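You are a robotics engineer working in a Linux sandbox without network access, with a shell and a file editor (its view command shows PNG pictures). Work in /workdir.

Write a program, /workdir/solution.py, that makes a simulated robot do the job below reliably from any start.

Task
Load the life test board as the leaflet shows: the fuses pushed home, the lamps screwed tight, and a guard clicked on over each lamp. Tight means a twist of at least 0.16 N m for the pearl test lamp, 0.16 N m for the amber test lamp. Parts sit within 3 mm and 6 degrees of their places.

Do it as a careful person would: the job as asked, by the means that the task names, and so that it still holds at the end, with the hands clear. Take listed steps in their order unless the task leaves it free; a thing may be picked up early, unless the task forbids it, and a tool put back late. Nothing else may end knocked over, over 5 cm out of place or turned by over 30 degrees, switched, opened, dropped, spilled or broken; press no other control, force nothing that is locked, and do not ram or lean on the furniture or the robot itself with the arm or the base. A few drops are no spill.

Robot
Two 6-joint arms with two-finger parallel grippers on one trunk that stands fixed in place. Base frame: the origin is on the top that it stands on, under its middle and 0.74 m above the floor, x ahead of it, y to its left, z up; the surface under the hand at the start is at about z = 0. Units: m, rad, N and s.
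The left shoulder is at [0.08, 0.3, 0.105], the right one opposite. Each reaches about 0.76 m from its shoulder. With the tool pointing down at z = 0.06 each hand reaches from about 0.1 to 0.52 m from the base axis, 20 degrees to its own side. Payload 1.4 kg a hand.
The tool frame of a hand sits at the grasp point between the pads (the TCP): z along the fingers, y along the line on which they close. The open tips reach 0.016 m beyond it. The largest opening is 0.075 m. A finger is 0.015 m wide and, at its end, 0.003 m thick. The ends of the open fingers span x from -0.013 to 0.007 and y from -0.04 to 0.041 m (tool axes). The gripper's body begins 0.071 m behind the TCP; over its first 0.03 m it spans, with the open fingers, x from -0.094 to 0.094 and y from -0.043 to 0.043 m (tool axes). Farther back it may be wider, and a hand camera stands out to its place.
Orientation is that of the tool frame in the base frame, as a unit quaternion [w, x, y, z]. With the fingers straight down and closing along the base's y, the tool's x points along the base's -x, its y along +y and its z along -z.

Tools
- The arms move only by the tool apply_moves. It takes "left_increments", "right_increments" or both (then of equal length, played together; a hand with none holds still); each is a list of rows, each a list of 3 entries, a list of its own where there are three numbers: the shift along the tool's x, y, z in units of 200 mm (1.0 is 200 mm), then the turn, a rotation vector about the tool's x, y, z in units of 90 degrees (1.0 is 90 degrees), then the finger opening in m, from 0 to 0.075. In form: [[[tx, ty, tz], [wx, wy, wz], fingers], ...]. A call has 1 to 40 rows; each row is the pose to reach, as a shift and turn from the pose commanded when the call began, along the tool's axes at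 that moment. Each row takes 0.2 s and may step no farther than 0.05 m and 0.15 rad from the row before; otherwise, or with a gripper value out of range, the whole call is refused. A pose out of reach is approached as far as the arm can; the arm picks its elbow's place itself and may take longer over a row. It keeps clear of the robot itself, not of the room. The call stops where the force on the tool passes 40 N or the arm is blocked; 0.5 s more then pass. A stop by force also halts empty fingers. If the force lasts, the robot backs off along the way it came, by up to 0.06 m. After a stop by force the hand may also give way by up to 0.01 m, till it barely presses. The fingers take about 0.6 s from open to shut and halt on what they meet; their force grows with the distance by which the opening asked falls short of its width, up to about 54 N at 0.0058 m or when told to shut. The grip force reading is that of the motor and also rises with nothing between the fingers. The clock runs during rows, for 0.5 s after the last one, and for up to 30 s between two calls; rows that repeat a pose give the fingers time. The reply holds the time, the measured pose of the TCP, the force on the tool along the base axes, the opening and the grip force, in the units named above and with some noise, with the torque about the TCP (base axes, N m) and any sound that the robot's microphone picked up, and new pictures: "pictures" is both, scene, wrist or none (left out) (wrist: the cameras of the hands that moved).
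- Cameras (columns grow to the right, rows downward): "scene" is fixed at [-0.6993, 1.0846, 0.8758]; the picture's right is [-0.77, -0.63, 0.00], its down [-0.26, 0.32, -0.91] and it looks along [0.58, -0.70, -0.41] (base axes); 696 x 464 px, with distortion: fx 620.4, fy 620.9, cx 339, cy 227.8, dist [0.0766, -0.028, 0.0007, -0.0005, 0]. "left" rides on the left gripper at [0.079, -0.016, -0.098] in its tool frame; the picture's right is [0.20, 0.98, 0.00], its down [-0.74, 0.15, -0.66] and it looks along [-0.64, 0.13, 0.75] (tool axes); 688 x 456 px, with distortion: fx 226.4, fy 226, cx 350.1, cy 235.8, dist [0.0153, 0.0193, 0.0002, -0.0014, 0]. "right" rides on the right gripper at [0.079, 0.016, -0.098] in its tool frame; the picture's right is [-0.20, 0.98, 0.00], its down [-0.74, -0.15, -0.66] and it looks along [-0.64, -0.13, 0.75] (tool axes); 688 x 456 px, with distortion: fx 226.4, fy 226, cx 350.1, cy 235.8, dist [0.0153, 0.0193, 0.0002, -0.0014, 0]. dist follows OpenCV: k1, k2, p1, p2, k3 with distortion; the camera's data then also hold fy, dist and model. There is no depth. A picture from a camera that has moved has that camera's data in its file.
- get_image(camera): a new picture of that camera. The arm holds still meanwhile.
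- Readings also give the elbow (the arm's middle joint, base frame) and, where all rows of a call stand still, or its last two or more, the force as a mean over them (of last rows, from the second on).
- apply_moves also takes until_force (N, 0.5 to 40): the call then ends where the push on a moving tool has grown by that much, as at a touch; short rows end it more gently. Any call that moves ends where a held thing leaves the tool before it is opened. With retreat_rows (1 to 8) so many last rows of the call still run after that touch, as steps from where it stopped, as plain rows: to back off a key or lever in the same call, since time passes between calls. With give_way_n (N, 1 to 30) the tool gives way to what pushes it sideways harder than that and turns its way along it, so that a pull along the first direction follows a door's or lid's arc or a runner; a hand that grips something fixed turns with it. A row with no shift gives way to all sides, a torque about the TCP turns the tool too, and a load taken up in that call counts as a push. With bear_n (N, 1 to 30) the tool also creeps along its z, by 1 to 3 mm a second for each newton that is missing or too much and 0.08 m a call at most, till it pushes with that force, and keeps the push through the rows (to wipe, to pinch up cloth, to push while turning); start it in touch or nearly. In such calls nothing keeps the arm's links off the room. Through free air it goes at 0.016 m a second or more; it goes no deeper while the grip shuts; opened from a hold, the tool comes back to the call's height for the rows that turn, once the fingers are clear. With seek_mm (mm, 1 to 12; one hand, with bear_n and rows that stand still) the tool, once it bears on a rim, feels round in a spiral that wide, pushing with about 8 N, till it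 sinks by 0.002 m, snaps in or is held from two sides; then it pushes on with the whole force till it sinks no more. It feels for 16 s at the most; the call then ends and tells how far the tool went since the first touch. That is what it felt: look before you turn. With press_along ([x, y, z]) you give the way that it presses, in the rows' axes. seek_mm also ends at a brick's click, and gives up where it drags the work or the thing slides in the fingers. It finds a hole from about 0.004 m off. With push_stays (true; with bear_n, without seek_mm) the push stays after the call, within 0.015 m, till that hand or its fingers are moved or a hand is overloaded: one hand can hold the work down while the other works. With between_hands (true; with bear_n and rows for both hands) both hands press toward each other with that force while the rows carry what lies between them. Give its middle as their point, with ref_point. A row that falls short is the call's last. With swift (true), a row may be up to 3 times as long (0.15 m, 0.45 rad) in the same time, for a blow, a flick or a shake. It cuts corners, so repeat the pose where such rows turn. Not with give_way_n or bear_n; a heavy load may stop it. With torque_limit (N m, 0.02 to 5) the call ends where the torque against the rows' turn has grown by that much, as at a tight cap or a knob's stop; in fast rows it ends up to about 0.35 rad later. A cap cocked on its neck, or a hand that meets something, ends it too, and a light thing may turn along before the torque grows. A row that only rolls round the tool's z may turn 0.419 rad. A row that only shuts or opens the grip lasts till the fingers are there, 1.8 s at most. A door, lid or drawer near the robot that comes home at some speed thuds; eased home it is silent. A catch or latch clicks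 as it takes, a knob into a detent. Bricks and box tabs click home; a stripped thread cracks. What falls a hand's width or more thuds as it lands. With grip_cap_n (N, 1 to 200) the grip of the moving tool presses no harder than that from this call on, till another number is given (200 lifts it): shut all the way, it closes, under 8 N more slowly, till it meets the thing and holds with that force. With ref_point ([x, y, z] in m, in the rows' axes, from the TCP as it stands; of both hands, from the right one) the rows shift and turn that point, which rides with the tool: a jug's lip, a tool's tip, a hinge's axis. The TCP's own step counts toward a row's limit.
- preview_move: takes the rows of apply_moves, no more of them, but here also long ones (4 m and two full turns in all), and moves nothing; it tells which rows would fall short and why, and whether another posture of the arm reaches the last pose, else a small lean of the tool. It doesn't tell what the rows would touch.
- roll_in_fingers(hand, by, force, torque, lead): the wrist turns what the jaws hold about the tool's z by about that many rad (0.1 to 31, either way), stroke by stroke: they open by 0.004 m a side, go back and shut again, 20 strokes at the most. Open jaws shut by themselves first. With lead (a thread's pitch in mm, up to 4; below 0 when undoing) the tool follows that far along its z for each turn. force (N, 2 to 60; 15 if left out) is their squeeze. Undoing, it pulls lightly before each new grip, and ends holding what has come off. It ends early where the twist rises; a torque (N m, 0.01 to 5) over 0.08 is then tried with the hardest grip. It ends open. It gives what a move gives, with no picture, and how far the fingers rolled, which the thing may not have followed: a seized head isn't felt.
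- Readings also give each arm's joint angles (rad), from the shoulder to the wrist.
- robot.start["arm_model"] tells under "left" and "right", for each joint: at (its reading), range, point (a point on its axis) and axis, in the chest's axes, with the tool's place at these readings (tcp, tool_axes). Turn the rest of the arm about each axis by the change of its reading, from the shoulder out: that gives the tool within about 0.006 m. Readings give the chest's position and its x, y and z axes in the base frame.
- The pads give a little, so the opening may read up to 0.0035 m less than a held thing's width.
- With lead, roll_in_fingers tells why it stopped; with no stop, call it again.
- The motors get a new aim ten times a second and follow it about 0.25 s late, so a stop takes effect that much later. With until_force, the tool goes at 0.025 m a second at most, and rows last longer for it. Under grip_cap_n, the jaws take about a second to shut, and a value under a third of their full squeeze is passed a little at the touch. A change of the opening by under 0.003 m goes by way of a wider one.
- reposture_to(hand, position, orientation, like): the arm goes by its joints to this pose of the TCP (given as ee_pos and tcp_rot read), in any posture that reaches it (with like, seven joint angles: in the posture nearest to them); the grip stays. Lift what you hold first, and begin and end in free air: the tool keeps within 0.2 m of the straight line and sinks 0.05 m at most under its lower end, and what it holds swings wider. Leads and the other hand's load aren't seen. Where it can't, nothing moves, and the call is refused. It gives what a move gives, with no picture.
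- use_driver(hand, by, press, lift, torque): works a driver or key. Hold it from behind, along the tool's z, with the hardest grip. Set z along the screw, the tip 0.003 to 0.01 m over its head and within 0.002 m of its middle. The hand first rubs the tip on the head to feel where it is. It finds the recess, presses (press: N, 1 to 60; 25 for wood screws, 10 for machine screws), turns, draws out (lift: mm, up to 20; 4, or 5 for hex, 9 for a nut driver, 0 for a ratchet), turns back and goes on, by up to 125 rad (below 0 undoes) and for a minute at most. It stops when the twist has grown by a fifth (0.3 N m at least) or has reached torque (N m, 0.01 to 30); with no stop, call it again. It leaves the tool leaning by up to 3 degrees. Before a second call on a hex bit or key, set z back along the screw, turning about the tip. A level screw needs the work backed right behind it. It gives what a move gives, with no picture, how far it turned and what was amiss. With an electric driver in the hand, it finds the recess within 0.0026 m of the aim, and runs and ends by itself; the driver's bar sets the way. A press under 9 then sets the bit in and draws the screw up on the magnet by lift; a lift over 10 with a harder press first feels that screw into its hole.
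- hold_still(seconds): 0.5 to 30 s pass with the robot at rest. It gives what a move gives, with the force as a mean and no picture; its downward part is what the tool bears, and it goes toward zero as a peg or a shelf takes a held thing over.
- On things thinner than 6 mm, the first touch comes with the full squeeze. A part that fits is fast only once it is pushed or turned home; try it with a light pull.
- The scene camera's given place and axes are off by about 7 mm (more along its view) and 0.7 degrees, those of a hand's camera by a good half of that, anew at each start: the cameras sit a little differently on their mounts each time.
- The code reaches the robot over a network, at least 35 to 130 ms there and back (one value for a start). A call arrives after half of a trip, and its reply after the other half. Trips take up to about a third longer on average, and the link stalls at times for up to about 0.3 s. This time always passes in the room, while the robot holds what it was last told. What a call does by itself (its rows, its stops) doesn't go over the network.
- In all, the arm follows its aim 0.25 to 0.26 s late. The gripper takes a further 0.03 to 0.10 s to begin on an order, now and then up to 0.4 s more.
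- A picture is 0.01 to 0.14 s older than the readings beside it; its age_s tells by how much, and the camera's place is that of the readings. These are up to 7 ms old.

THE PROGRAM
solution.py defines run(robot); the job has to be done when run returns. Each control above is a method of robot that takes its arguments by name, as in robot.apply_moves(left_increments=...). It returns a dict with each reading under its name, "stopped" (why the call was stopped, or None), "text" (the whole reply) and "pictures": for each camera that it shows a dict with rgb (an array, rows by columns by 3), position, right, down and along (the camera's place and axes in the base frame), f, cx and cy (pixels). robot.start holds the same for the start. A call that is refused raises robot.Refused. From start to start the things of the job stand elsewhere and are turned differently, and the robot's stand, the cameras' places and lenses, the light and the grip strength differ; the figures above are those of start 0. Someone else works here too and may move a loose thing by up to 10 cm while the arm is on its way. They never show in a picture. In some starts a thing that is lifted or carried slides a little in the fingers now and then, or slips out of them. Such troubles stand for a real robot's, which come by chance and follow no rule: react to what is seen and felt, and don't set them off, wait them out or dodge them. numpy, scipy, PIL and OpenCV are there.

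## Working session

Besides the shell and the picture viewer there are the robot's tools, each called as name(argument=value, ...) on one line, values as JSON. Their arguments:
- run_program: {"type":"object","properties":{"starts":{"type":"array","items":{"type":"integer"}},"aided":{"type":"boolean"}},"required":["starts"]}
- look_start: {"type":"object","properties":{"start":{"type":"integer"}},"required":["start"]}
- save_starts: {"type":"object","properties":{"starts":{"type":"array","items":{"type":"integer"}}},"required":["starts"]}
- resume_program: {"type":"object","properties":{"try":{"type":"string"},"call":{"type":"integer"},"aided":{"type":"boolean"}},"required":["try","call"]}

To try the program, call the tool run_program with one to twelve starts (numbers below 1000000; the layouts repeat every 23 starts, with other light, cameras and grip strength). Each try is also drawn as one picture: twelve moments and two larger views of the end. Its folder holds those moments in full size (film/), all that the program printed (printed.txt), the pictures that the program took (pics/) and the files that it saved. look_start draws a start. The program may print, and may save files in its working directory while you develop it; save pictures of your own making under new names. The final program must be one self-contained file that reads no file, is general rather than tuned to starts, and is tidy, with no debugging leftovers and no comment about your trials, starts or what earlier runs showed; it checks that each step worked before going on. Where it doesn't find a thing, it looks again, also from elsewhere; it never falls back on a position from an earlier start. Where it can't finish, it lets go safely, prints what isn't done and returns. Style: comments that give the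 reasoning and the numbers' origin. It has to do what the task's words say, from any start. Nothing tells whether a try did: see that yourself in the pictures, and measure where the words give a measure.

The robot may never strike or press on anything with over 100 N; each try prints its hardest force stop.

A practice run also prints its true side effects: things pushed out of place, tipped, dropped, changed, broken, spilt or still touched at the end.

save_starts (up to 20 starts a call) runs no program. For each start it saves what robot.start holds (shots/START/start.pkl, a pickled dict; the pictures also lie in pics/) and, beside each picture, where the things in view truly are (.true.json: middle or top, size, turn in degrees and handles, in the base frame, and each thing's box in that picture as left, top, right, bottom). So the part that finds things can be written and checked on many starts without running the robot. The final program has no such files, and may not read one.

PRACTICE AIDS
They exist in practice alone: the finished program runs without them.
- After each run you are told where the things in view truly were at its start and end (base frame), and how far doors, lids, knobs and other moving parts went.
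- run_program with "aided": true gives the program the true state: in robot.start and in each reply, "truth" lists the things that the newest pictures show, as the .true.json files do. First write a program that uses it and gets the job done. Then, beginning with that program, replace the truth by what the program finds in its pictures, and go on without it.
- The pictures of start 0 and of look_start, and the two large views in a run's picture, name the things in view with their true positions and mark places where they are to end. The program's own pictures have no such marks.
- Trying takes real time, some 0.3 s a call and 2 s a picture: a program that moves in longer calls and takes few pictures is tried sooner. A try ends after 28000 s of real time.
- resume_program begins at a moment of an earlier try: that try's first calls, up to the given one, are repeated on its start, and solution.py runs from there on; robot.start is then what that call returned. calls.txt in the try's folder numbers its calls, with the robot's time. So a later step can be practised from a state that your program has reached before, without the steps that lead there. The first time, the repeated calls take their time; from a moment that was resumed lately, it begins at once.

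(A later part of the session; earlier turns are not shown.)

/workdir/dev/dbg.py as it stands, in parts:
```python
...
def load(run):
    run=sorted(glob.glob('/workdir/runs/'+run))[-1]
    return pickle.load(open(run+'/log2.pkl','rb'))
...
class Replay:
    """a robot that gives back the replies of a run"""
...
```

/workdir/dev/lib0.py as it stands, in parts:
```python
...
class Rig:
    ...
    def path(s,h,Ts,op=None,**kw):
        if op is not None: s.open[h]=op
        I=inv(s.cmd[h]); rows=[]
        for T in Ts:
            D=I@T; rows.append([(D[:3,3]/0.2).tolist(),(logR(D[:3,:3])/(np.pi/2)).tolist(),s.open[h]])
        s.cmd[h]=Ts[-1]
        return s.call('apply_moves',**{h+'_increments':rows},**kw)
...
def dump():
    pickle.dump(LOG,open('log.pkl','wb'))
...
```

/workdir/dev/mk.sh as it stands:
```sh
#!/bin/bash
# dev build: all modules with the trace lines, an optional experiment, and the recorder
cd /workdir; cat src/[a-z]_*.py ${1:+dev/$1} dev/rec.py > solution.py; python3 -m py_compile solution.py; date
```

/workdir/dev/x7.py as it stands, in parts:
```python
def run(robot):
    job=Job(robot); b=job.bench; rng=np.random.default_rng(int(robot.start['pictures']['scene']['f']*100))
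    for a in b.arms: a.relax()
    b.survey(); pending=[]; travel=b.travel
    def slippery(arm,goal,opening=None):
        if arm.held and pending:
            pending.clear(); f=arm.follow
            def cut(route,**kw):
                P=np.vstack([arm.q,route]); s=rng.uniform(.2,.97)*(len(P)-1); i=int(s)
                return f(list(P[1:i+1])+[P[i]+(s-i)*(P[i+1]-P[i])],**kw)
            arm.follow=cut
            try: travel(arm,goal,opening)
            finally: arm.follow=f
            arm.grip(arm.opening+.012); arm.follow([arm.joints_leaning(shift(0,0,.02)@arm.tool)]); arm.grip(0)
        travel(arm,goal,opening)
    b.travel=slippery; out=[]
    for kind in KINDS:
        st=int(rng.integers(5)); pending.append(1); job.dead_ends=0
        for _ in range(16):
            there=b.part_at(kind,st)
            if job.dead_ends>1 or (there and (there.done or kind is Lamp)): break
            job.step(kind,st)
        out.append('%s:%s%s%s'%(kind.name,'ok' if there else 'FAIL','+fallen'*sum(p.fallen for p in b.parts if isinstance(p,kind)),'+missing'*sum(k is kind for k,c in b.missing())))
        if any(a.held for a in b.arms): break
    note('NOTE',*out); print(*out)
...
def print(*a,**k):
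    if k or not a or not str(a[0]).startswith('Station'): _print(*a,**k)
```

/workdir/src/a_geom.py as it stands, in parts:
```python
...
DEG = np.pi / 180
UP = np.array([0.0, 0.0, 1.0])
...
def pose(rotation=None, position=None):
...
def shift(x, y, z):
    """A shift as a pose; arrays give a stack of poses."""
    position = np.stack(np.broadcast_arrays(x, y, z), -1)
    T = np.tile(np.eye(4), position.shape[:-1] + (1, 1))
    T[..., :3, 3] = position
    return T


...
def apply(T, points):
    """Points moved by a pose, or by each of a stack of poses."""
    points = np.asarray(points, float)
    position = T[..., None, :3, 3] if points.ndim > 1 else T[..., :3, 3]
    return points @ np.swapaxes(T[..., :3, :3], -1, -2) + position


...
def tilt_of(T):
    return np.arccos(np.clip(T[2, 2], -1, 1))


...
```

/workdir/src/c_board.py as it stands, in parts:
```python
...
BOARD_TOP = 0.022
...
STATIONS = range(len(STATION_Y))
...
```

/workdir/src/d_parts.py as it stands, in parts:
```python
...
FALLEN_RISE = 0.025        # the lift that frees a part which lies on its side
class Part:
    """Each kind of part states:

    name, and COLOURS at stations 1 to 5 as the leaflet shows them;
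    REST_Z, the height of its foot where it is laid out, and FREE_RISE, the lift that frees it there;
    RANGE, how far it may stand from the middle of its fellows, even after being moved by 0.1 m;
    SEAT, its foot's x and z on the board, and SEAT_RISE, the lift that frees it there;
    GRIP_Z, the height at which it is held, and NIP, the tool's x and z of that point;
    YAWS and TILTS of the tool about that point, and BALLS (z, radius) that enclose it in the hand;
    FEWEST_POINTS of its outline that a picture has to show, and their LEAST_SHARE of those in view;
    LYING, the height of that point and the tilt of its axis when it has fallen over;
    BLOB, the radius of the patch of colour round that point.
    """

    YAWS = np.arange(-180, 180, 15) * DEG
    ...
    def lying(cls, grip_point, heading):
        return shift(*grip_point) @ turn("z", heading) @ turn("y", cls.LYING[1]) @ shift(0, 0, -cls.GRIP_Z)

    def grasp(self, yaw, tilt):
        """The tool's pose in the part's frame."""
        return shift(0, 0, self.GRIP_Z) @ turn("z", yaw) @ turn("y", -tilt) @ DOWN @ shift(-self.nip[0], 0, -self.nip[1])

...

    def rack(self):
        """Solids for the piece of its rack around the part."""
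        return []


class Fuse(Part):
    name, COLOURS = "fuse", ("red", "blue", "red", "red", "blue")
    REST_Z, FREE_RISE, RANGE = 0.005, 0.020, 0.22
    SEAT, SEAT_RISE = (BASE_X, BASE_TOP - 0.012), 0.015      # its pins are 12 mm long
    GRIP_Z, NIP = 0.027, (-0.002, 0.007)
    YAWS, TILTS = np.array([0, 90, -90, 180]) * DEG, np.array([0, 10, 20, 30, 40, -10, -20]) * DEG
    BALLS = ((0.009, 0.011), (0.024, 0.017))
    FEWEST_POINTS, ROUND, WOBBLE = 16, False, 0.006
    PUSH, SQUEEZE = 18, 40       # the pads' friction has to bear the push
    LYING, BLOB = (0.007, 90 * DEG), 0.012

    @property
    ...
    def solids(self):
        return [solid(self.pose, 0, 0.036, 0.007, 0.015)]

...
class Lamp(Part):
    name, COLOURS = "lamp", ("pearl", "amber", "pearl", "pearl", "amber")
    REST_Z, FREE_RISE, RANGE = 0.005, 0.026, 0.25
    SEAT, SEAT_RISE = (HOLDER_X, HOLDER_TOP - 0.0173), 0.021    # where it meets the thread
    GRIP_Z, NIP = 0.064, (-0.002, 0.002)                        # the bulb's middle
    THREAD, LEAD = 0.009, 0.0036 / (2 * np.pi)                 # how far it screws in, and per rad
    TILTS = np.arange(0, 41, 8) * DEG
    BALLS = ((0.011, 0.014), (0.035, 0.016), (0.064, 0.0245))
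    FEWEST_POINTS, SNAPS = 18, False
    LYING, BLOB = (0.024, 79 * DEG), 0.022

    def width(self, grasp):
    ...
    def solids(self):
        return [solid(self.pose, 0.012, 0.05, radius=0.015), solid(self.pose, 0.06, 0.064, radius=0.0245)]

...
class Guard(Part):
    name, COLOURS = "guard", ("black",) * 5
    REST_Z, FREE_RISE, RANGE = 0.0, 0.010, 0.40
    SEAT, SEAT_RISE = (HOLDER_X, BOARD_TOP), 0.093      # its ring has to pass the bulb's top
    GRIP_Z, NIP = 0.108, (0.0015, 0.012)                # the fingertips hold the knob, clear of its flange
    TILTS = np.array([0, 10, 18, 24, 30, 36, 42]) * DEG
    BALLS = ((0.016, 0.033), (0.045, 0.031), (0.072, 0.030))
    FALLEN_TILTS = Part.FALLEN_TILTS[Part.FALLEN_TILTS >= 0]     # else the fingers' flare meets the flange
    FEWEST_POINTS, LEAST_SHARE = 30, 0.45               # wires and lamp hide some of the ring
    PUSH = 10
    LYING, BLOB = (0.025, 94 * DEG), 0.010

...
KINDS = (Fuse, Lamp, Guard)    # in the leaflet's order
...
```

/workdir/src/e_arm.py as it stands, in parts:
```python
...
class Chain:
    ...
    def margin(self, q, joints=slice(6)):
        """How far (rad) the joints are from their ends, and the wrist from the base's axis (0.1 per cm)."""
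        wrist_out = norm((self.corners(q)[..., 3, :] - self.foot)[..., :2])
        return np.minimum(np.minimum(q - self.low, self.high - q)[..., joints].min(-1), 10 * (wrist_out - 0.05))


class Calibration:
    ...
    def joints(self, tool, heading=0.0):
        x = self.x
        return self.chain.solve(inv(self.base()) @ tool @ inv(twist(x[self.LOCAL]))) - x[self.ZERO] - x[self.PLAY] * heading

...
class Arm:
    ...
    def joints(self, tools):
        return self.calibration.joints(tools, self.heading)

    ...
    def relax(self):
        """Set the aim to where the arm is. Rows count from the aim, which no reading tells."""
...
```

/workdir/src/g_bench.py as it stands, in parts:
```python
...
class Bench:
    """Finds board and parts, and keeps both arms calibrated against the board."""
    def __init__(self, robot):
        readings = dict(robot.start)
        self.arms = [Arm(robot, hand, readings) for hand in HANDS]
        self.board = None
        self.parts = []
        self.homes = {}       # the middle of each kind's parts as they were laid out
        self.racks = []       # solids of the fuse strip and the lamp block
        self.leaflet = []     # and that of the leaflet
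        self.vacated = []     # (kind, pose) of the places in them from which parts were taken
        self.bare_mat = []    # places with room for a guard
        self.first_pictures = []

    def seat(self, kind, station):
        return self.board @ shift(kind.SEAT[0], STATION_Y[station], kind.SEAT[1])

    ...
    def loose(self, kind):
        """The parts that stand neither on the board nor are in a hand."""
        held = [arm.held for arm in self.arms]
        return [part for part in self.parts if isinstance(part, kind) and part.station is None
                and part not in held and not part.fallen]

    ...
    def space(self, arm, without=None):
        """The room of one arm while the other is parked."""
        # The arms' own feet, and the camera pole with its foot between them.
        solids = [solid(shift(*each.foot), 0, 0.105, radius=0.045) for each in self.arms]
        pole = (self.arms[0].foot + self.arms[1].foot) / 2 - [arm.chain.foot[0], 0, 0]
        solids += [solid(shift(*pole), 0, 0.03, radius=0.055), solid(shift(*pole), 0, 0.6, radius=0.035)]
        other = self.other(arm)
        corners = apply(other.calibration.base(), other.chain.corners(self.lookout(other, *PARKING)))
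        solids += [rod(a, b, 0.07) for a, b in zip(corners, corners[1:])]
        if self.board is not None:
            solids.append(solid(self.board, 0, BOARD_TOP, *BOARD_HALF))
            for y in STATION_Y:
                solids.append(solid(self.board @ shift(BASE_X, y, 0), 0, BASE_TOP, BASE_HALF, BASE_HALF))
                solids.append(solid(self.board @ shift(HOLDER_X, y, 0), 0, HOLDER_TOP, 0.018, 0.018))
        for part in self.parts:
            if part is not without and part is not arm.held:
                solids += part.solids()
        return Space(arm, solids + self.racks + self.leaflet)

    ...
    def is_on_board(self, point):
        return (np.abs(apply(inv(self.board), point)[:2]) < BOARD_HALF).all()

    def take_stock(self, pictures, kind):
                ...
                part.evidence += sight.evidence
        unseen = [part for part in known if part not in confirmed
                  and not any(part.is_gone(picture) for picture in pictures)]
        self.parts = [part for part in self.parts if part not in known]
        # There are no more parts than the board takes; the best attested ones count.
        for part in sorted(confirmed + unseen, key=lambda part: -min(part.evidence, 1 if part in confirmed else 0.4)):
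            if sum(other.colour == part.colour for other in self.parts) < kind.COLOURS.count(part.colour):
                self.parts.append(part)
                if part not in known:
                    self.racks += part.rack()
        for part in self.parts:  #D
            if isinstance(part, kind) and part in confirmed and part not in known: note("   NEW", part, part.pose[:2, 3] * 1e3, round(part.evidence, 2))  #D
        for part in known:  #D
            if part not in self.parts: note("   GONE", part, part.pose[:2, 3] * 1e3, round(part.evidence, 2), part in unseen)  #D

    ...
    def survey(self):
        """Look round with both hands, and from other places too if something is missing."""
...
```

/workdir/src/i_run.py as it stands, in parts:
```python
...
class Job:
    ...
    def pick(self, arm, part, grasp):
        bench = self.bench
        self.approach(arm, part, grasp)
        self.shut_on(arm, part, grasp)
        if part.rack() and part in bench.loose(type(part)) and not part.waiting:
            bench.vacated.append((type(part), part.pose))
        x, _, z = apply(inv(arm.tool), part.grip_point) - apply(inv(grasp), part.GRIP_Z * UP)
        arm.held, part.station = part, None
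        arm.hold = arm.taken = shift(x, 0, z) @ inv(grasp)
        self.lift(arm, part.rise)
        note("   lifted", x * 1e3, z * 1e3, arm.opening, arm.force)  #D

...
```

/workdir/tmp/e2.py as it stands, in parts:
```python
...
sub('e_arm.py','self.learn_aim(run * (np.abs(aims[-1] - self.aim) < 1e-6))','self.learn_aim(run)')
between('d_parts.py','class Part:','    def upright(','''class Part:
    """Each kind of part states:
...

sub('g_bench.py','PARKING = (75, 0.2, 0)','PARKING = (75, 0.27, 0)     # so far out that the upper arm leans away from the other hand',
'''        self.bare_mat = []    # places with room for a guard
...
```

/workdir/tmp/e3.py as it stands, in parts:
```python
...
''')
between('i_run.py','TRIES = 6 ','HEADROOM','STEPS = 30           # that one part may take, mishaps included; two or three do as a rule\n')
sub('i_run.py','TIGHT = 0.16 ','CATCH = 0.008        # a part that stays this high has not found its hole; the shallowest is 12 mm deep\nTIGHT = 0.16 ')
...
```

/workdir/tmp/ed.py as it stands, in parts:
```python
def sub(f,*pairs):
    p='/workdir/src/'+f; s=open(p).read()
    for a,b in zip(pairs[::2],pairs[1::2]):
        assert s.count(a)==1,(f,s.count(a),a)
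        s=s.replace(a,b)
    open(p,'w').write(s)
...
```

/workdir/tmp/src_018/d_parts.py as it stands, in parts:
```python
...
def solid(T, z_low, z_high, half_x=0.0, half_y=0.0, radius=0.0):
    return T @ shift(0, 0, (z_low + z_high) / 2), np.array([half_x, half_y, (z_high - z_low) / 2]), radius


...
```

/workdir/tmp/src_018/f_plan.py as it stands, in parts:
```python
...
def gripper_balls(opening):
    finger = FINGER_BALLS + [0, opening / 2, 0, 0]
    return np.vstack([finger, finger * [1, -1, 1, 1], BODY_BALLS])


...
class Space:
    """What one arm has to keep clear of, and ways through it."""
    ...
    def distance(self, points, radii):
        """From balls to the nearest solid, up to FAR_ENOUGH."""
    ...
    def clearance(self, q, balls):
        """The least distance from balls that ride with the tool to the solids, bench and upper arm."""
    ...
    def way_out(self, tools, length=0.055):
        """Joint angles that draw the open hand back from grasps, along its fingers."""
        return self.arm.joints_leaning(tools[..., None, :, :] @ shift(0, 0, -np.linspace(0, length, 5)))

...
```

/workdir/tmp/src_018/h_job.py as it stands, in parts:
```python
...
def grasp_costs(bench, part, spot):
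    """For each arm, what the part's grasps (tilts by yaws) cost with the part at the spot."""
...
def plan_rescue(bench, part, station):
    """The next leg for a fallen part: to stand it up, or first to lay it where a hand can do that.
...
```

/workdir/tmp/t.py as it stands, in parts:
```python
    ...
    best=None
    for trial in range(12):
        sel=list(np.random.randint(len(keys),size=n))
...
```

```bash
cd /workdir && cat src/e_arm.py
```

```text
# ---------------------------------------------------------------- the arms

JOINTS = [0, 1, 3, 4, 5, 6]          # the third of the seven readings is no joint
WIDE_OPEN = 0.075

# The hand cameras as built, in the tool frame, and how far (in their own axes) they may sit off.
MOUNT = {"left": pose(rot([-0.6012, -0.4864, 1.3032]), [0.0785, -0.0162, -0.0983]),
         "right": pose(rot([-0.5165, -0.6306, 1.6895]), [0.0785, 0.0162, -0.0983])}
MOUNT_SPREAD = np.array([0.0025, 0.0025, 0.0045, 0.0045, 0.0045, 0.0045])

# Outlines of the right hand's fingers as its camera sees them, measured in pictures at several
# openings; the left hand is its mirror image. Each is: the finger's side, the way out along y,
# and corners in mm in the tool frame, y counted from the pad.
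FINGER_OUTLINES = (
    (-1, -1, [[6.4, -2.8, 12.3], [6.5, -7.0, -12.1], [6.6, -15.3, -32.1], [6.4, -22.5, -49.0],
              [1.8, -27.5, -65.0]]),
    (1, 1, [[6.1, 3.5, 13.6], [6.4, 7.9, -12.2], [6.5, 19.4, -39.8], [6.3, 25.6, -54.3],
            [6.2, 25.6, -60.2]]),
    (-1, 1, [[5.0, 0.0, 15.4], [-4.4, 0.3, 15.2], [-17.8, 0.2, 0.9], [-47.7, -1.7, -32.9]]),
    (1, -1, [[5.0, 0.7, 16.0], [-4.6, 0.5, 15.6], [-17.3, 0.5, 1.1], [-58.8, 3.3, -44.8]]))
FINGER_TIPS = {-1: [6.0, -1.0, 15.3], 1: [6.4, 1.3, 14.5]}
# A finger as a convex body (mm, y outward from the pad): a wedge that flares away from the camera.
FINGER_BODY = np.array([[6.5, 0, 16], [6.5, 3, 16], [-5, 0, 16], [-5, 3, 16], [-18, 0, 1], [6.5, 26, -54],
                        [6.5, 26, -71], [6.5, 0, -71], [-82, 0, -71], [-82, 15, -71]]) / 1000

# Friction lets each joint come to rest this far behind its aim, give or take 0.004 (rad, measured
# from moves in free air), and by a share of that after a short nudge.
SLACK = np.array([0.006, 0.0135, 0.0155, 0.012, 0.0095, 0.012])
NUDGE_SHARE = np.array([1, 1, 0.6, 0.85, 1, 0.85])
# The joints' stiffness in N m / rad, from how far they give when the tool presses.
STIFFNESS = np.array([80.0, 80.0, 80.0, 10.0, 10.0, 10.0])


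def finger_edges(hand, opening):
    edges = []
    for side, out, corners in FINGER_OUTLINES:
        # A pad's far edge shows only while the camera looks onto that pad.
        if out != side and (opening < 0.01 or opening / 2 - side * MOUNT["right"][1, 3] < 0.008):
            continue
        corners = np.array(corners) / 1000 + [0, side * opening / 2, 0]
        edges += [line_edge(a, b, [0, out, 0], DARK, 5, 0.15) for a, b in zip(corners, corners[1:])]
    for side, tip in FINGER_TIPS.items():
        place = np.array(tip) / 1000 + [0, side * opening / 2, 0]
        edges.append(np.tile(np.r_[place, 0, 1, 0, 0.7, 0, 0.7, DARK], (3, 1)))
    edges = np.vstack(edges)
    if hand == "left":
        edges[:, [1, 4, 7]] *= -1
    return edges


class Chain:
    """Kinematics of one arm, sized by the robot's own model of it. All of it takes stacks.

    The joint angles used here are: the azimuth of the arm's plane, three bends in that plane (the
    first from the vertical), the swing of the tool out of the plane, and its roll.
    """

    def __init__(self, start, hand):
        model = start["arm_model"][hand]
        chest = pose(nearest_rotation(np.array(start["chest axes"]).T), start["chest position"])
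        points = apply(chest, np.array(model["point"])[JOINTS])
        axes = unit(np.array(model["axis"])[JOINTS]) @ chest[:3, :3].T
        tool = chest @ pose(nearest_rotation(np.array(model["tool_axes"]).T), model["tcp"])
        wrist = points[5] + axes[5] * ((points[4] - points[5]) @ axes[5])   # where the last two axes meet
        self.foot = points[0] * [1, 1, 0]
        self.shoulder = np.array([norm((points[1] - points[0])[:2]), points[1, 2]])
        self.lengths = norm(np.diff([points[1], points[2], points[3], wrist], axis=0))
        self.wrist = apply(inv(tool), wrist)
        q = self.solve(tool)
        signs = np.sign((self.rates(q)[3:].T * axes).sum(1))
        travel = (np.array(model["range"]).T - model["at"])[:, JOINTS]
        self.low, self.high = np.sort(q + signs * travel, axis=0)
        self.low[2] = max(self.low[2], 0.4)    # a nearly straight elbow steers badly

    def corners(self, q):
        """Shoulder, elbow, the forearm's end and the wrist."""
        bends = np.cumsum(q[..., 1:4], -1)
        links = self.lengths[:, None] * np.stack([np.sin(bends), np.cos(bends)], -1)
        flat = self.shoulder + np.cumsum(np.insert(links, 0, 0, -2), -2)
        out, up = flat[..., 0], flat[..., 1]
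        return self.foot + np.stack([out * np.cos(q[..., :1]), out * np.sin(q[..., :1]), up], -1)

    def forward(self, q):
        T = turn("z", q[..., 0]) @ turn("y", q[..., 1:4].sum(-1)) @ turn("x", q[..., 4]) @ turn("z", q[..., 5])
        T[..., :3, 3] = self.corners(q)[..., 3, :] - T[..., :3, :3] @ self.wrist
        return T

    def solve(self, T):
        """Joint angles for a pose, whatever their ranges; beyond reach the elbow comes out straight."""
        x, y, z = np.moveaxis(apply(T, self.wrist) - self.foot, -1, 0)
        azimuth = np.arctan2(y, x)
        T = turn("z", -azimuth) @ T
        pitch = np.arctan2(T[..., 0, 2], T[..., 2, 2]) % (2 * np.pi)
        T = turn("y", -pitch) @ T
        upper, fore, last = self.lengths
        out = np.hypot(x, y) - last * np.sin(pitch) - self.shoulder[0]
        up = z - last * np.cos(pitch) - self.shoulder[1]
        elbow = np.arccos(np.clip((out ** 2 + up ** 2 - upper ** 2 - fore ** 2) / (2 * upper * fore), -1, 1))
        shoulder = np.arctan2(out, up) - np.arctan2(fore * np.sin(elbow), upper + fore * np.cos(elbow))
        return np.stack([azimuth, shoulder, elbow, pitch - shoulder - elbow,
                         np.arctan2(-T[..., 1, 2], T[..., 2, 2]), np.arctan2(-T[..., 0, 1], T[..., 0, 0])], -1)

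    def rates(self, q, point=(0, 0, 0)):
        """How a point of the tool shifts, and the tool turns, with each joint."""
        T, plane = self.forward(q), turn("z", q[0]) @ turn("y", q[1:4].sum())
        points = np.vstack([self.foot, self.corners(q)[[0, 1, 2, 3, 3]]])
        axes = np.array([UP] + [plane[:3, 1]] * 3 + [plane[:3, 0], T[:3, 2]])
        return np.vstack([np.cross(axes, apply(T, point) - points).T, axes.T])

    def margin(self, q, joints=slice(6)):
        """How far (rad) the joints are from their ends, and the wrist from the base's axis (0.1 per cm)."""
        wrist_out = norm((self.corners(q)[..., 3, :] - self.foot)[..., :2])
        return np.minimum(np.minimum(q - self.low, self.high - q)[..., joints].min(-1), 10 * (wrist_out - 0.05))


class Calibration:
    """Kalman filter for where tool and camera truly are, given the motors' readings.

    The state holds, six numbers each: the joints' zero errors, their play, the error of the arm's
    base, that of the camera's mount, and a rest that holds only nearby (flex and load).
    Poses count in the frame in which the board was first seen, hence the wide spread of the base.
    """

    ZERO, PLAY, BASE, CAMERA, LOCAL = (slice(6 * i, 6 * i + 6) for i in range(5))
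    LOCAL_SPREAD = np.array([0.0006] * 3 + [0.003] * 3)

    def __init__(self, chain, hand):
        self.chain, self.hand = chain, hand
        self.x = np.zeros(30)
        self.covariance = np.diag(np.r_[0.02, 0.02, 0.03, 0.04, 0.04, 0.05, [0.004] * 6,
                                        0.015, 0.015, 0.005, 0.012, 0.012, 0.05,
                                        MOUNT_SPREAD, self.LOCAL_SPREAD] ** 2)
        self.finger_views = self.board_views = 0

    def base(self, x=None):
        return about(self.chain.foot, twist((self.x if x is None else x)[self.BASE]))

    def tool(self, q, heading=0.0, x=None):
        """heading: the way in which each joint turned last, from -1 to 1."""
        x = self.x if x is None else x
        return self.base(x) @ self.chain.forward(q + x[self.ZERO] + x[self.PLAY] * heading) @ twist(x[self.LOCAL])

    def joints(self, tool, heading=0.0):
        x = self.x
        return self.chain.solve(inv(self.base()) @ tool @ inv(twist(x[self.LOCAL]))) - x[self.ZERO] - x[self.PLAY] * heading

    def mount(self, x=None):
        return MOUNT[self.hand] @ twist((self.x if x is None else x)[self.CAMERA])

    def forget_local(self, turned):
        """The local rest fades as the joints turn on (rad)."""
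        keep = np.ones(30)
        keep[self.LOCAL] = fade = np.exp(-0.05 - turned / 0.5)
        self.x = self.x * keep
        self.covariance = self.covariance * np.outer(keep, keep)
        self.covariance[self.LOCAL, self.LOCAL] += np.diag((1 - fade ** 2) * self.LOCAL_SPREAD ** 2)

    def learn(self, place, fit_with):
        """Update from a model whose pose in the camera's frame is place(state).

        fit_with(place, spread) fits that model and gives the fit, or None if it is no good.
        """
        expected = place(self.x)
        _, H = jacobian(lambda x: difference(place(x), expected), self.x)
        fit = fit_with(lambda d: moved(expected, d), 4 * H @ self.covariance @ H.T)
        if fit is None:
            return None
        # The errors of neighbouring edge points go together, so a fit counts as 40 points at most.
        information = fit.information * min(1, 40 / fit.count)
        prior, x = np.linalg.inv(self.covariance), self.x
        for _ in range(2):
            d, H = jacobian(lambda v: difference(place(v), expected), x)
            covariance = np.linalg.inv(prior + H.T @ information @ H)
            x = x + covariance @ (H.T @ information @ (fit.x - d) - prior @ (x - self.x))
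        self.x, self.covariance = x, (covariance + covariance.T) / 2
        return fit


class Mishap(Exception):
    """A step did not work out; the job tidies up and tries again."""


class Arm:
    """Moves one hand to true poses and takes its pictures."""

    def __init__(self, robot, hand, readings):
        self.robot, self.hand, self.readings = robot, hand, readings
        self.side = 1 if hand == "left" else -1
        self.chain = Chain(readings, hand)
        self.calibration = Calibration(self.chain, hand)
        self.q = self.read_joints()
        self.aim = self.q                # what the motors are told
        self.aim_doubt = None            # the covariance of its error, as shift and turn of the tool
        self.heading = np.zeros(6)
        self.fingers = WIDE_OPEN         # the opening asked for
        self.held = self.hold = None     # the part in the hand, and its pose in the tool frame
        self.taken = None                # that pose when it was gripped, or when it last slid
        self.shunned = []                # postures that gave trouble, each with a cost
        self.clicks = 0                  # how often something was heard to snap in

    # -- readings

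    def read_joints(self):
        """Joint angles from the tool's reading, which is finer than their own."""
        w, x, y, z = self.readings[self.hand + "_tcp_rot"]
        return self.chain.solve(pose(Rotation.from_quat([x, y, z, w]).as_matrix(), self.readings[self.hand + "_ee_pos"]))

    @property
    def opening(self):
        return self.readings[self.hand + "_grip_width"]

    @property
    def force(self):
        return np.array(self.readings[self.hand + "_ft_force"], float)

    @property
    def torque(self):
        return np.array(self.readings[self.hand + "_torque"], float)

    @property
    def twist(self):
        """The torque against a clockwise roll of the hand."""
        return -self.torque @ self.chain.forward(self.q)[:3, 2]

    @property
    def tool(self):
        return self.calibration.tool(self.q, self.heading)

    @property
    def foot(self):
        return apply(self.calibration.base(), self.chain.foot)

    def lag(self, q):
        """The joints' slack in a posture: the shoulder's friction grows with the reach."""
        reach = norm((self.chain.corners(q)[3] - self.chain.foot)[:2])
        return SLACK * [1, 0.45 + 2.2 * reach, 1, 1, 1, 1]

    def call(self, control, **arguments):
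        try:
            reply = getattr(self.robot, control)(**arguments)
        except self.robot.Refused as refusal:
            raise Mishap(f"{control} was refused: {refusal}") from refusal
        self.readings.update(reply)
        self.clicks += any(word in str(reply.get("heard")) for word in ("snap", "click"))
        q = self.read_joints()
        self.heading = np.clip(self.heading + (q - self.q) / 0.006, -1, 1)
        self.calibration.forget_local(np.abs(q - self.q).max())
        self.q = q
        return reply

    def picture(self):
        picture = Picture(self.call("get_image", camera=self.hand)["pictures"][self.hand])
        picture.q, picture.heading, picture.opening = self.q, self.heading, self.opening
        self.orient(picture)
        picture.n = keep(None, None)  #D
        return picture

    def orient(self, picture):
        """Give one of this arm's pictures its pose and gripper mask by the newest calibration."""
        mount = self.calibration.mount()
        picture.pose = self.calibration.tool(picture.q, picture.heading) @ mount
        near, far = ((FINGER_BODY + [0, picture.opening / 2, 0]) * [1, side, 1] for side in (-self.side, self.side))
        body = [[x, y, z] for x in (-0.09, 0.008) for y in (-0.07, 0.07) for z in (-0.062, -0.11)]
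        picture.hidden[:] = picture.hidden_between[:] = 0
        for points in (near, far, body):
            picture.cover(picture.hidden, apply(inv(mount), points))
        # The camera sits 16 mm to one side; only a finger as near the middle hides what is between them.
        if picture.opening < 0.036:
            picture.cover(picture.hidden_between, apply(inv(mount), near), 2)

    # -- reach

    def joints(self, tools):
        return self.calibration.joints(tools, self.heading)

    def joints_leaning(self, tools, anchor=(0, 0, 0), most=24 * DEG):
        """Joint angles for poses, each leant outward about a point of the tool as little as will do.

        High up or far out, the wrist cannot bend enough to hold the fingers straight down.
        """
        centres = shift(*np.moveaxis(apply(tools, anchor), -1, 0))
        x, y, _ = np.moveaxis(apply(tools, self.chain.wrist) - self.foot, -1, 0)
        pivots = centres @ turn("z", np.arctan2(y, x))
        leans = turn("y", -np.arange(0, most + 1e-6, 1.5 * DEG))
        q = self.joints(pivots[..., None, :, :] @ leans @ (np.linalg.inv(pivots) @ tools)[..., None, :, :])
        least = np.minimum(self.chain.margin(q, slice(1, 4)), 0.03).argmax(-1)
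        return np.take_along_axis(q, least[..., None, None], -2)[..., 0, :]

    # -- moves

    def relax(self):
        """Set the aim to where the arm is. Rows count from the aim, which no reading tells."""
        self.aim = np.clip(self.q, self.chain.low + 0.01, self.chain.high - 0.01)
        T = self.chain.forward(self.aim)
        x, y, z, w = Rotation.from_matrix(T[:3, :3]).as_quat().tolist()
        try:
            self.call("reposture_to", hand=self.hand, position=T[:3, 3].tolist(), orientation=[w, x, y, z],
                      like=self.readings[self.hand + "_joint angles"])
            self.aim_doubt = spread_of(0.001, 0.003)
        except Mishap as refusal:  #D
            note("   RELAX REFUSED", refusal)  #D
            self.aim_doubt = spread_of(0.006, 0.03)  #D
        except Mishap:
            self.aim_doubt = spread_of(0.006, 0.03)

    def learn_aim(self, run, share=1.0):
        """Joints that have just run freely (rad) lag by their slack, and so tell where the aim truly is.

        The robot's aim strays from the sum of the rows by some millimetres, which is a lot for a
        nearly straight elbow. This is the update of a Kalman filter for that error.
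        """
        used = np.abs(run) > 0.007
        to_joints = np.linalg.inv(self.chain.rates(self.aim))
        H = to_joints[used]
        S = H @ self.aim_doubt @ H.T + 0.004 ** 2 * np.eye(len(H))
        gain, limit = self.aim_doubt @ H.T @ np.linalg.inv(S), 3 * np.sqrt(np.diag(S))
        miss = (self.q + share * np.sign(run) * self.lag(self.q) - self.aim)[used]
        self.aim = self.aim + to_joints @ gain @ np.clip(miss, -limit, limit)
        self.aim_doubt = self.aim_doubt - gain @ H @ self.aim_doubt

    def rows(self, aims):
        aims = np.clip(aims, self.chain.low + 0.002, self.chain.high - 0.002)
        steps = inv(self.chain.forward(self.aim)) @ self.chain.forward(aims)
        rows = [[(T[:3, 3] / 0.2).tolist(), (rotvec(T) / (np.pi / 2)).tolist(), self.fingers] for T in steps]
        return aims[-1], {self.hand + "_increments": rows}

    def admits(self, postures):
        """Whether the robot, which keeps clear of itself by rules of its own, takes these postures.

        They are tried a little more folded, as they are when the joints are led past their friction.
        """
        postures = np.array(postures) + [0, 0.02, 0.04, 0.02, 0, 0]
        way = np.linspace(self.aim, postures[0], 6)[1:-1]
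        reply = self.robot.preview_move(**self.rows(np.vstack([way, postures]))[1])
        short = re.search(r"fall short: row ([\d, ]+)\(.*would meet", reply["text"])
        return not short or max(map(int, short[1].split(","))) <= len(way)

    def send(self, aims, fingers=None, **options):
        """Play joint aims as rows; gives the last reply."""
        if fingers is not None:
            self.fingers = float(np.clip(fingers, 0, WIDE_OPEN))
        aim, rows = self.rows(aims[:40])
        reply = self.call("apply_moves", **rows, **options)
        self.aim_doubt = self.aim_doubt + spread_of(0.0002 + 0.001 * norm((aim - self.aim)[:3]), 0.0004)
        self.aim = aim
        if reply["stopped"] or "out of reach" in reply["text"]:
            self.relax()
        if reply["stopped"] and "torque grew" not in reply["stopped"]:
            raise Mishap(f"the {self.hand} arm was {reply['stopped']}")
        if reply["stopped"] or len(aims) <= 40:
            return reply
        return self.send(self.divide(self.aim, aims[40], 0.04) + list(aims[41:]), **options)

    def divide(self, a, b, pace):
        """Steps from joint angles a to b of at most pace (m), and within a row's limit of 0.15 rad."""
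        speed = np.array([self.chain.rates(q) @ (b - a) for q in np.linspace(a, b, 5)])
        count = max(1, int(np.ceil(max(norm(speed[:, :3]).max() / pace, norm(speed[:, 3:]).max() / 0.14))))
        return list(np.linspace(a, b, count + 1)[1:])

    def follow(self, path, pace=0.04, pause=0, free=True, **options):
        """Run through joint angles, leading each joint by its lag, with pause rows at each.

        free: the move ends touching nothing, so that it shows how far the joints lag.
        """
        aims, q, lead = [self.aim], self.q, np.clip(self.aim - self.q, -self.lag(self.q), self.lag(self.q))
        run = np.zeros(6)      # how far each joint has turned since it last reversed
        for goal in path:
            run = np.where((goal - q) * run < 0, 0, run) + goal - q
            lead = np.clip(lead + 10 * (goal - q), -self.lag(goal), self.lag(goal))
            aims += self.divide(aims[-1], goal + lead, pace) + [goal + lead] * pause
            q = goal
        reply = self.send(aims[1:] + aims[-1:] * 2, **options)
        if free and "out of reach" not in reply["text"]:
            self.learn_aim(run)
        return reply

    def line_to(self, goal, step=0.01):
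        """Joint angles along a straight line of the tool."""
        start = self.tool
        d = difference(goal, start)
        count = int(max(norm(d[:3]) / step, norm(d[3:]) / 0.12)) + 1
        path = self.joints(np.array([moved(start, d * (i + 1) / count) for i in range(count)]))
        if self.chain.margin(path).min() < -0.03:
            raise Mishap("a pose is out of reach")
        return path

    def move(self, goal, pace=0.01, **options):
        return self.follow(self.line_to(goal, pace), pace=1.5 * pace, **options)

    def settle(self, goal, point=(0, 0, 0), tolerance=0.0006, height=0.4):
        """Nudge the joints till a point of the tool is where it would be at the goal.

        A joint that has to reverse ends less surely than one that goes on, and one that stays
        put adds no error at all. So the set of joints with the least expected error is moved.
        The tolerance grows with each nudge, for any of them may overshoot.
        """
        weight = np.array([1, 1, height, 0.025, 0.025, 0.02])    # a degree counts as 0.4 mm
        sets = [np.array([i >> j & 1 for j in range(6)], bool) for i in range(1, 64)]
        stuck = np.zeros(6)      # further lead for the joints that have not followed
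        for nudges in range(11):
            error = weight * difference(goal @ shift(*point), self.tool @ shift(*point))
            note("      settle", -error[:3] / weight[:3] * 1e3, -error[3:] / weight[3:] / DEG, (self.aim - self.q) * 1e3)  #D
            if norm(error) < min(tolerance * 1.17 ** nudges, 0.003):
                return
            if nudges == 10 or (nudges >= 3 and norm(error) > 0.008):
                self.relax()
                raise Mishap(f"the {self.hand} hand does not get to its place")
            J = weight[:, None] * self.chain.rates(self.q, point)
            lead, best = self.aim - self.q, None
            for used in sets:
                step = np.zeros(6)
                step[used] = np.linalg.lstsq(J[:, used], error, rcond=None)[0]
                step = used * (np.clip(self.q + step, self.chain.low + SLACK, self.chain.high - SLACK) - self.q)
                doubt = used * (np.where(step * self.heading > 0, 0.0015, 0.003) + 0.15 * np.abs(step))
                cost = ((error - J @ step) ** 2).sum() + ((J * doubt) ** 2).sum()
                if best is None or cost < best[0]:
                    best = cost, used, step
            _, used, step = best
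            # The joints that are to stay are eased off a little.
            q, stuck = self.q, stuck * (stuck * step > 0)
            ahead = NUDGE_SHARE * np.sign(step) * self.lag(q) + stuck
            aims = self.divide(self.aim, q + np.where(used, step + ahead, 0.6 * lead), 0.02)
            if "out of reach" not in self.send(aims + aims[-1:] * 3)["text"]:
                self.learn_aim(self.q - q, NUDGE_SHARE)
            stuck = (stuck + 0.003 * np.sign(step)) * ((self.q - q) * step < 0.4 * step ** 2)

    def press(self, force, point):
        """Press straight down through a point of the tool with about that force (N), then ease off."""
        give = self.chain.rates(self.q, point)[:3].T @ (-force * UP) / STIFFNESS
        there, back = self.divide(self.aim, self.aim + give, 0.006), self.divide(self.aim + give, self.aim, 0.015)
        return self.send(there + there[-1:] * 3 + back)

    def ease(self):
        """Take the lead off the joints, so that they don't drag on what the fingers meet."""
        self.send(self.divide(self.aim, self.q, 0.02))

    def grip(self, opening, **options):
        """Move the fingers, and wait till they are there or stand still."""
        self.ease()
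        for _ in range(4):
            before = self.opening
            self.send([self.aim], opening, **options)
            if min(abs(self.opening - opening) / 4, abs(self.opening - before)) < 0.0005:
                break
```

```bash
cd /workdir/tmp && cat > r0.py <<'E'
exec(open('/workdir/dev/dbg.py').read())
_note=note
def note(*a): pass
def bench_of(run):
    f='/workdir/tmp/bench_%s.pkl'%run
    if os.path.exists(f): return pickle.load(open(f,'rb'))
    L,N=load(run); R=Replay(L); b=Bench(R)
    for a in b.arms: a.relax()
    b.survey()
    for a in b.arms: a.robot=None
    b.first_pictures=[]
    pickle.dump(b,open(f,'wb')); return b
if __name__=='__main__' and len(sys.argv)==1:
    b=bench_of('020_start23')
    print(b.arms[0].chain.low/DEG,b.arms[0].chain.high/DEG)
    p=[p for p in b.parts if p.colour=='blue'][0]
    b.vacated.append((Fuse,p.pose))
    p.pose=Fuse.lying(np.array([.1505,-.2117,.007]),2*DEG); p.rise=FALLEN_RISE
    t=time.time(); take=grasp_costs(b,p,p); 
    for a in take: print(a.hand); print(take[a].T.round(1))
    print(plan_rescue(b,p,4)[0],time.time()-t)
E
OMP_NUM_THREADS=1 python3 r0.py
```

```text
[-173.01    -88.0067   22.9183  -74.2454  -87.9973 -118.0014] [147.9902 117.9934 161.2444 101.7546  88.0027 117.9988]
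left
[[inf inf inf inf inf inf inf inf inf inf inf inf inf inf inf]
 [inf inf inf inf inf inf inf inf inf inf inf inf inf inf inf]
 [inf inf inf inf inf inf inf inf inf inf inf inf inf inf inf]
 [inf inf inf inf inf inf inf inf inf inf inf inf inf inf inf]]
right
[[ inf  inf  inf  inf  inf  inf  inf  inf  inf  inf  inf  inf  inf  inf 14.5]
 [ inf  inf  inf  inf  inf  inf  inf  inf  inf  inf  inf  inf  inf  inf  inf]
 [ inf  inf  inf  inf  inf  inf  inf  inf  inf  inf  inf  inf  inf  inf  inf]
 [ inf  inf  inf  inf  inf  inf  inf  inf  inf  inf  inf  inf  inf  inf  inf]]
38.865641513786684 1.4274420738220215
```

```bash
cd /workdir/tmp && cat >> ../dev/dbg.py <<'E'
class Halt(Exception): pass
def replay(run,upto,exp=None,quiet=True):
    """the Job as it was when it made call number upto"""
    L,N=load(run); R=Replay(L[:upto]); g=globals(); jobs=[]
    if exp: exec(open('/workdir/dev/'+exp).read(),g)
    init=Job.__init__
    def spy(s,r): jobs.append(s); init(s,r)
    Job.__init__=spy; n=g['note']
    if quiet: g['note']=lambda *a:None
    try: g['run'](R)
    except IndexError:
        if R.n<upto: raise
    finally: Job.__init__=init; g['note']=n
    return jobs[0]
E
cat > r1.py <<'E'
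exec(open('/workdir/dev/dbg.py').read())
job=replay('020_start23',83,'x7.py'); b=job.bench
p=[p for p in b.parts if p.fallen][0]; print(p.pose,p.rise)
take=grasp_costs(b,p,p)
print(take[b.arms[1]].T.round(1)); print(plan_rescue(b,p,4)[0])
a=b.arms[1]
for y in (0,180):
  for t in (-90,90):
    T=p.pose@p.grasp(y*DEG,t*DEG)
    if T[2,2]<0:
        q=a.joints(shift(0,0,np.array([0,.028]))@T); sp=b.space(a,p); print(y,t,q/DEG,a.chain.margin(q),sp.clearance(q,gripper_balls(.029)),sp.clearance(sp.way_out(T),gripper_balls(.041)))
E
OMP_NUM_THREADS=1 python3 r1.py
```

```text
[[-0.0151 -0.0351  0.9993  0.1235]
 [ 0.0055  0.9994  0.0352 -0.2128]
 [-0.9999  0.006  -0.0149  0.0078]
 [ 0.      0.      0.      1.    ]] 0.025
[[inf inf inf inf inf inf inf inf inf inf inf inf inf inf inf]
 [inf inf inf inf inf inf inf inf inf inf inf inf inf inf inf]
 [inf inf inf inf inf inf inf inf inf inf inf inf inf inf inf]
 [inf inf inf inf inf inf inf inf inf inf inf inf inf inf inf]]
inf
0 90 [[ 33.9498 -20.4126 131.1934  68.7927  -2.6682  31.0309]
 [ 33.9208 -22.5332 125.8304  76.2767  -2.6677  31.0019]] [0.5251 0.4447] [-0.002   0.0197] [-0.002   0.0062  0.0174  0.0233  0.025 ]
180 -90 [[  61.2933  -39.3075  139.4367   79.0288   -2.8994 -121.625 ]
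 [  61.1958  -40.1724  133.3211   86.0113   -2.8985 -121.7225]] [-0.0634 -0.0651] [-0.0125  0.0013] [-0.0125 -0.0075 -0.0006  0.0045  0.0107]
```

```bash
cd /workdir/tmp && cat ed.py && cat > e1.py <<'E'
from ed import *
sub('g_bench.py','''        self.racks = []       # solids of the fuse strip and the lamp block
        self.leaflet = []     # and that of the leaflet
        self.vacated = []     # (kind, pose) of the places in them from which parts were taken
''','''        self.leaflet = []     # its solid
        self.vacated = []     # (kind, pose) of the places in strip and block from which parts were taken
''',
'''        return Space(arm, solids + self.racks + self.leaflet)''',
'''        for kind, T in self.vacated + [(kind, part.pose) for kind in KINDS for part in self.loose(kind)]:
            if kind.RACK and not self.is_on_board(T[:3, 3]):
                solids.append(solid(T, 0, *kind.RACK))
        return Space(arm, solids + self.leaflet)''',
'''                if part not in known:
                    self.racks += part.rack()
''','')
sub('d_parts.py','''
    def rack(self):
        """Solids for the piece of its rack around the part."""
        return []
''','',
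'''    def rack(self):
        return [solid(self.pose, 0, 0.009, 0.015, 0.024)]

''','',
'''    def rack(self):
        return [solid(self.pose, 0, 0.018, 0.05, 0.05)]

''','',
'''    REST_Z, FREE_RISE, RANGE = 0.005, 0.020, 0.22
''','''    REST_Z, FREE_RISE, RANGE, RACK = 0.005, 0.020, 0.22, (0.009, 0.015, 0.024)
''',
'''    REST_Z, FREE_RISE, RANGE = 0.005, 0.026, 0.25
''','''    REST_Z, FREE_RISE, RANGE, RACK = 0.005, 0.026, 0.25, (0.018, 0.05, 0.05)
''',
'''    REST_Z, FREE_RISE, RANGE = 0.0, 0.010, 0.40
''','''    REST_Z, FREE_RISE, RANGE, RACK = 0.0, 0.010, 0.40, None
''',
'''    SEAT, its foot's x and z''','''    RACK, the height and half sides of the piece of strip or block in which it stands there;
    SEAT, its foot's x and z''')
sub('i_run.py','if part.rack() and part in','if part.RACK and part in')
E
python3 e1.py; grep -n "rack" ../src/*.py; cat > r2.py <<'E'
import sys; sys.argv.append('x')
exec(open('r0.py').read())
b=bench_of(sys.argv[1]); rng=np.random.default_rng(0); kind=KIND[sys.argv[2]]
res=[]
for i in range(int(sys.argv[3])):
    p=rng.choice(b.loose(kind)); st=rng.choice([s for s in STATIONS if kind.COLOURS[s]==p.colour]); old=p.pose
    b.vacated=[(kind,old)] if kind.RACK else []
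    while True:
        u=rng.uniform(); xy=(old[:3,3]*u+(1-u)*b.seat(kind,st)[:3,3]+rng.normal(size=3)*(.03 if kind is Fuse else .07))*[1,1,0]
        z=BOARD_TOP if b.is_on_board(xy) else 0
        p.pose=kind.lying(xy+(z+kind.LYING[0])*UP,rng.uniform(0,7)); p.rise=FALLEN_RISE
        B=np.array(p.BALLS); r=np.minimum(B[:,1],kind.LYING[0])-.004
        if b.space(b.arms[0],p).distance(apply(p.pose,B[:,:1]*UP),r).min()>-.002: break
    t=time.process_time(); take=grasp_costs(b,p,p); leg=plan_rescue(b,p,st)
    print(kind.name,(p.grip_point*1e3).round(),'take %.0f'%min(c.min() for c in take.values()),'cost %.0f'%leg.cost,'' if leg.spot is None else 'lying' if tilt_of(leg.spot.pose)>.1 else 'stand','%.1fs'%(time.process_time()-t))
    p.pose=old; p.rise=p.FREE_RISE
E
for k in fuse lamp guard; do OMP_NUM_THREADS=1 python3 r2.py 020_start23 $k 14; done
```

```text
def sub(f,*pairs):
    p='/workdir/src/'+f; s=open(p).read()
    for a,b in zip(pairs[::2],pairs[1::2]):
        assert s.count(a)==1,(f,s.count(a),a)
        s=s.replace(a,b)
    open(p,'w').write(s)
def between(f,a,b,new):
    """replace from the start of a up to (not including) b"""
    p='/workdir/src/'+f; s=open(p).read(); assert s.count(a)==1,(f,s.count(a),a)
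    i=s.index(a); j=s.index(b,i+1) if b else len(s); open(p,'w').write(s[:i]+new+s[j:])
../src/h_job.py:54:    """Where a part can wait: a guard on the mat, a fuse or lamp only in a free place of board or rack."""
fuse [ 248. -253.   29.] take inf cost inf stand 1.5s
fuse [230. -58.   7.] take inf cost inf stand 1.4s
fuse [ 238. -167.   29.] take inf cost inf stand 1.4s
fuse [ 234. -299.   29.] take inf cost inf stand 1.4s
fuse [ 239. -102.   29.] take 11 cost 35 lying 1.5s
fuse [ 243. -234.   29.] take 10 cost 35 lying 1.5s
fuse [ 171. -261.    7.] take inf cost inf stand 1.2s
fuse [ 231. -172.    7.] take inf cost inf stand 1.2s
fuse [ 254. -173.   29.] take inf cost inf stand 1.2s
fuse [ 283. -203.   29.] take inf cost inf stand 1.2s
fuse [ 232. -286.   29.] take inf cost inf stand 1.2s
fuse [165. -62.   7.] take inf cost inf stand 1.2s
fuse [ 225. -231.    7.] take inf cost inf stand 1.2s
fuse [ 267. -239.   29.] take inf cost inf stand 1.4s
lamp [ 471. -440.   24.] take inf cost inf stand 1.5s
lamp [ 438. -403.   24.] take 8 cost 12 stand 0.4s
lamp [ 515. -641.   24.] take 8 cost 11 stand 0.4s
lamp [ 463. -405.   24.] take 9 cost 22 lying 1.5s
lamp [ 432. -319.   24.] take 6 cost 11 stand 0.4s
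lamp [ 179. -431.   24.] take 4 cost 7 stand 0.5s
lamp [ 276. -434.   24.] take inf cost inf stand 1.5s
lamp [ 231. -438.   24.] take inf cost inf stand 1.6s
lamp [ 448. -192.   24.] take 6 cost 9 stand 0.5s
lamp [ 389. -406.   24.] take inf cost inf stand 1.6s
lamp [ 200. -423.   24.] take 4 cost 8 stand 0.5s
lamp [ 415. -308.   24.] take 6 cost 9 stand 0.4s
lamp [ 249. -251.   46.] take inf cost inf stand 1.3s
lamp [ 235. -709.   24.] take 10 cost 23 lying 1.3s
guard [ 158. -299.   25.] take 9 cost 24 lying 1.9s
guard [84. 88. 25.] take 4 cost 7 stand 1.0s
guard [371. -22.  25.] take inf cost inf stand 2.0s
guard [172. -24.  25.] take inf cost inf stand 1.9s
guard [394.   1.  25.] take inf cost inf stand 1.9s
guard [157. 158.  25.] take inf cost inf stand 1.9s
guard [507. 152.  25.] take inf cost inf stand 1.9s
guard [385.  36.  25.] take inf cost inf stand 1.7s
guard [332. -98.  47.] take 15 cost 30 lying 1.9s
guard [361. 155.  25.] take 13 cost 28 lying 2.0s
guard [255. 124.  25.] take inf cost inf stand 2.0s
guard [504. -95.  25.] take inf cost inf stand 1.8s
guard [315.  -6.  47.] take inf cost inf stand 1.7s
guard [230.  -9.  25.] take 13 cost 28 lying 1.7s
```

```bash
cd /workdir && python3 - <<'E'
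s=open('dev/x7.py').read()
s=s.replace("    for kind in KINDS:\n        st=int(rng.integers(5)); pending","    for kind,st in zip(KINDS,rng.permutation(5).tolist()):\n        pending")
s=s.replace("range(16)","range(12)")
open('dev/x7.py','w').write(s)
E
dev/mk.sh x7.py
```

```text
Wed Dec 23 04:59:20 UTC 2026
```

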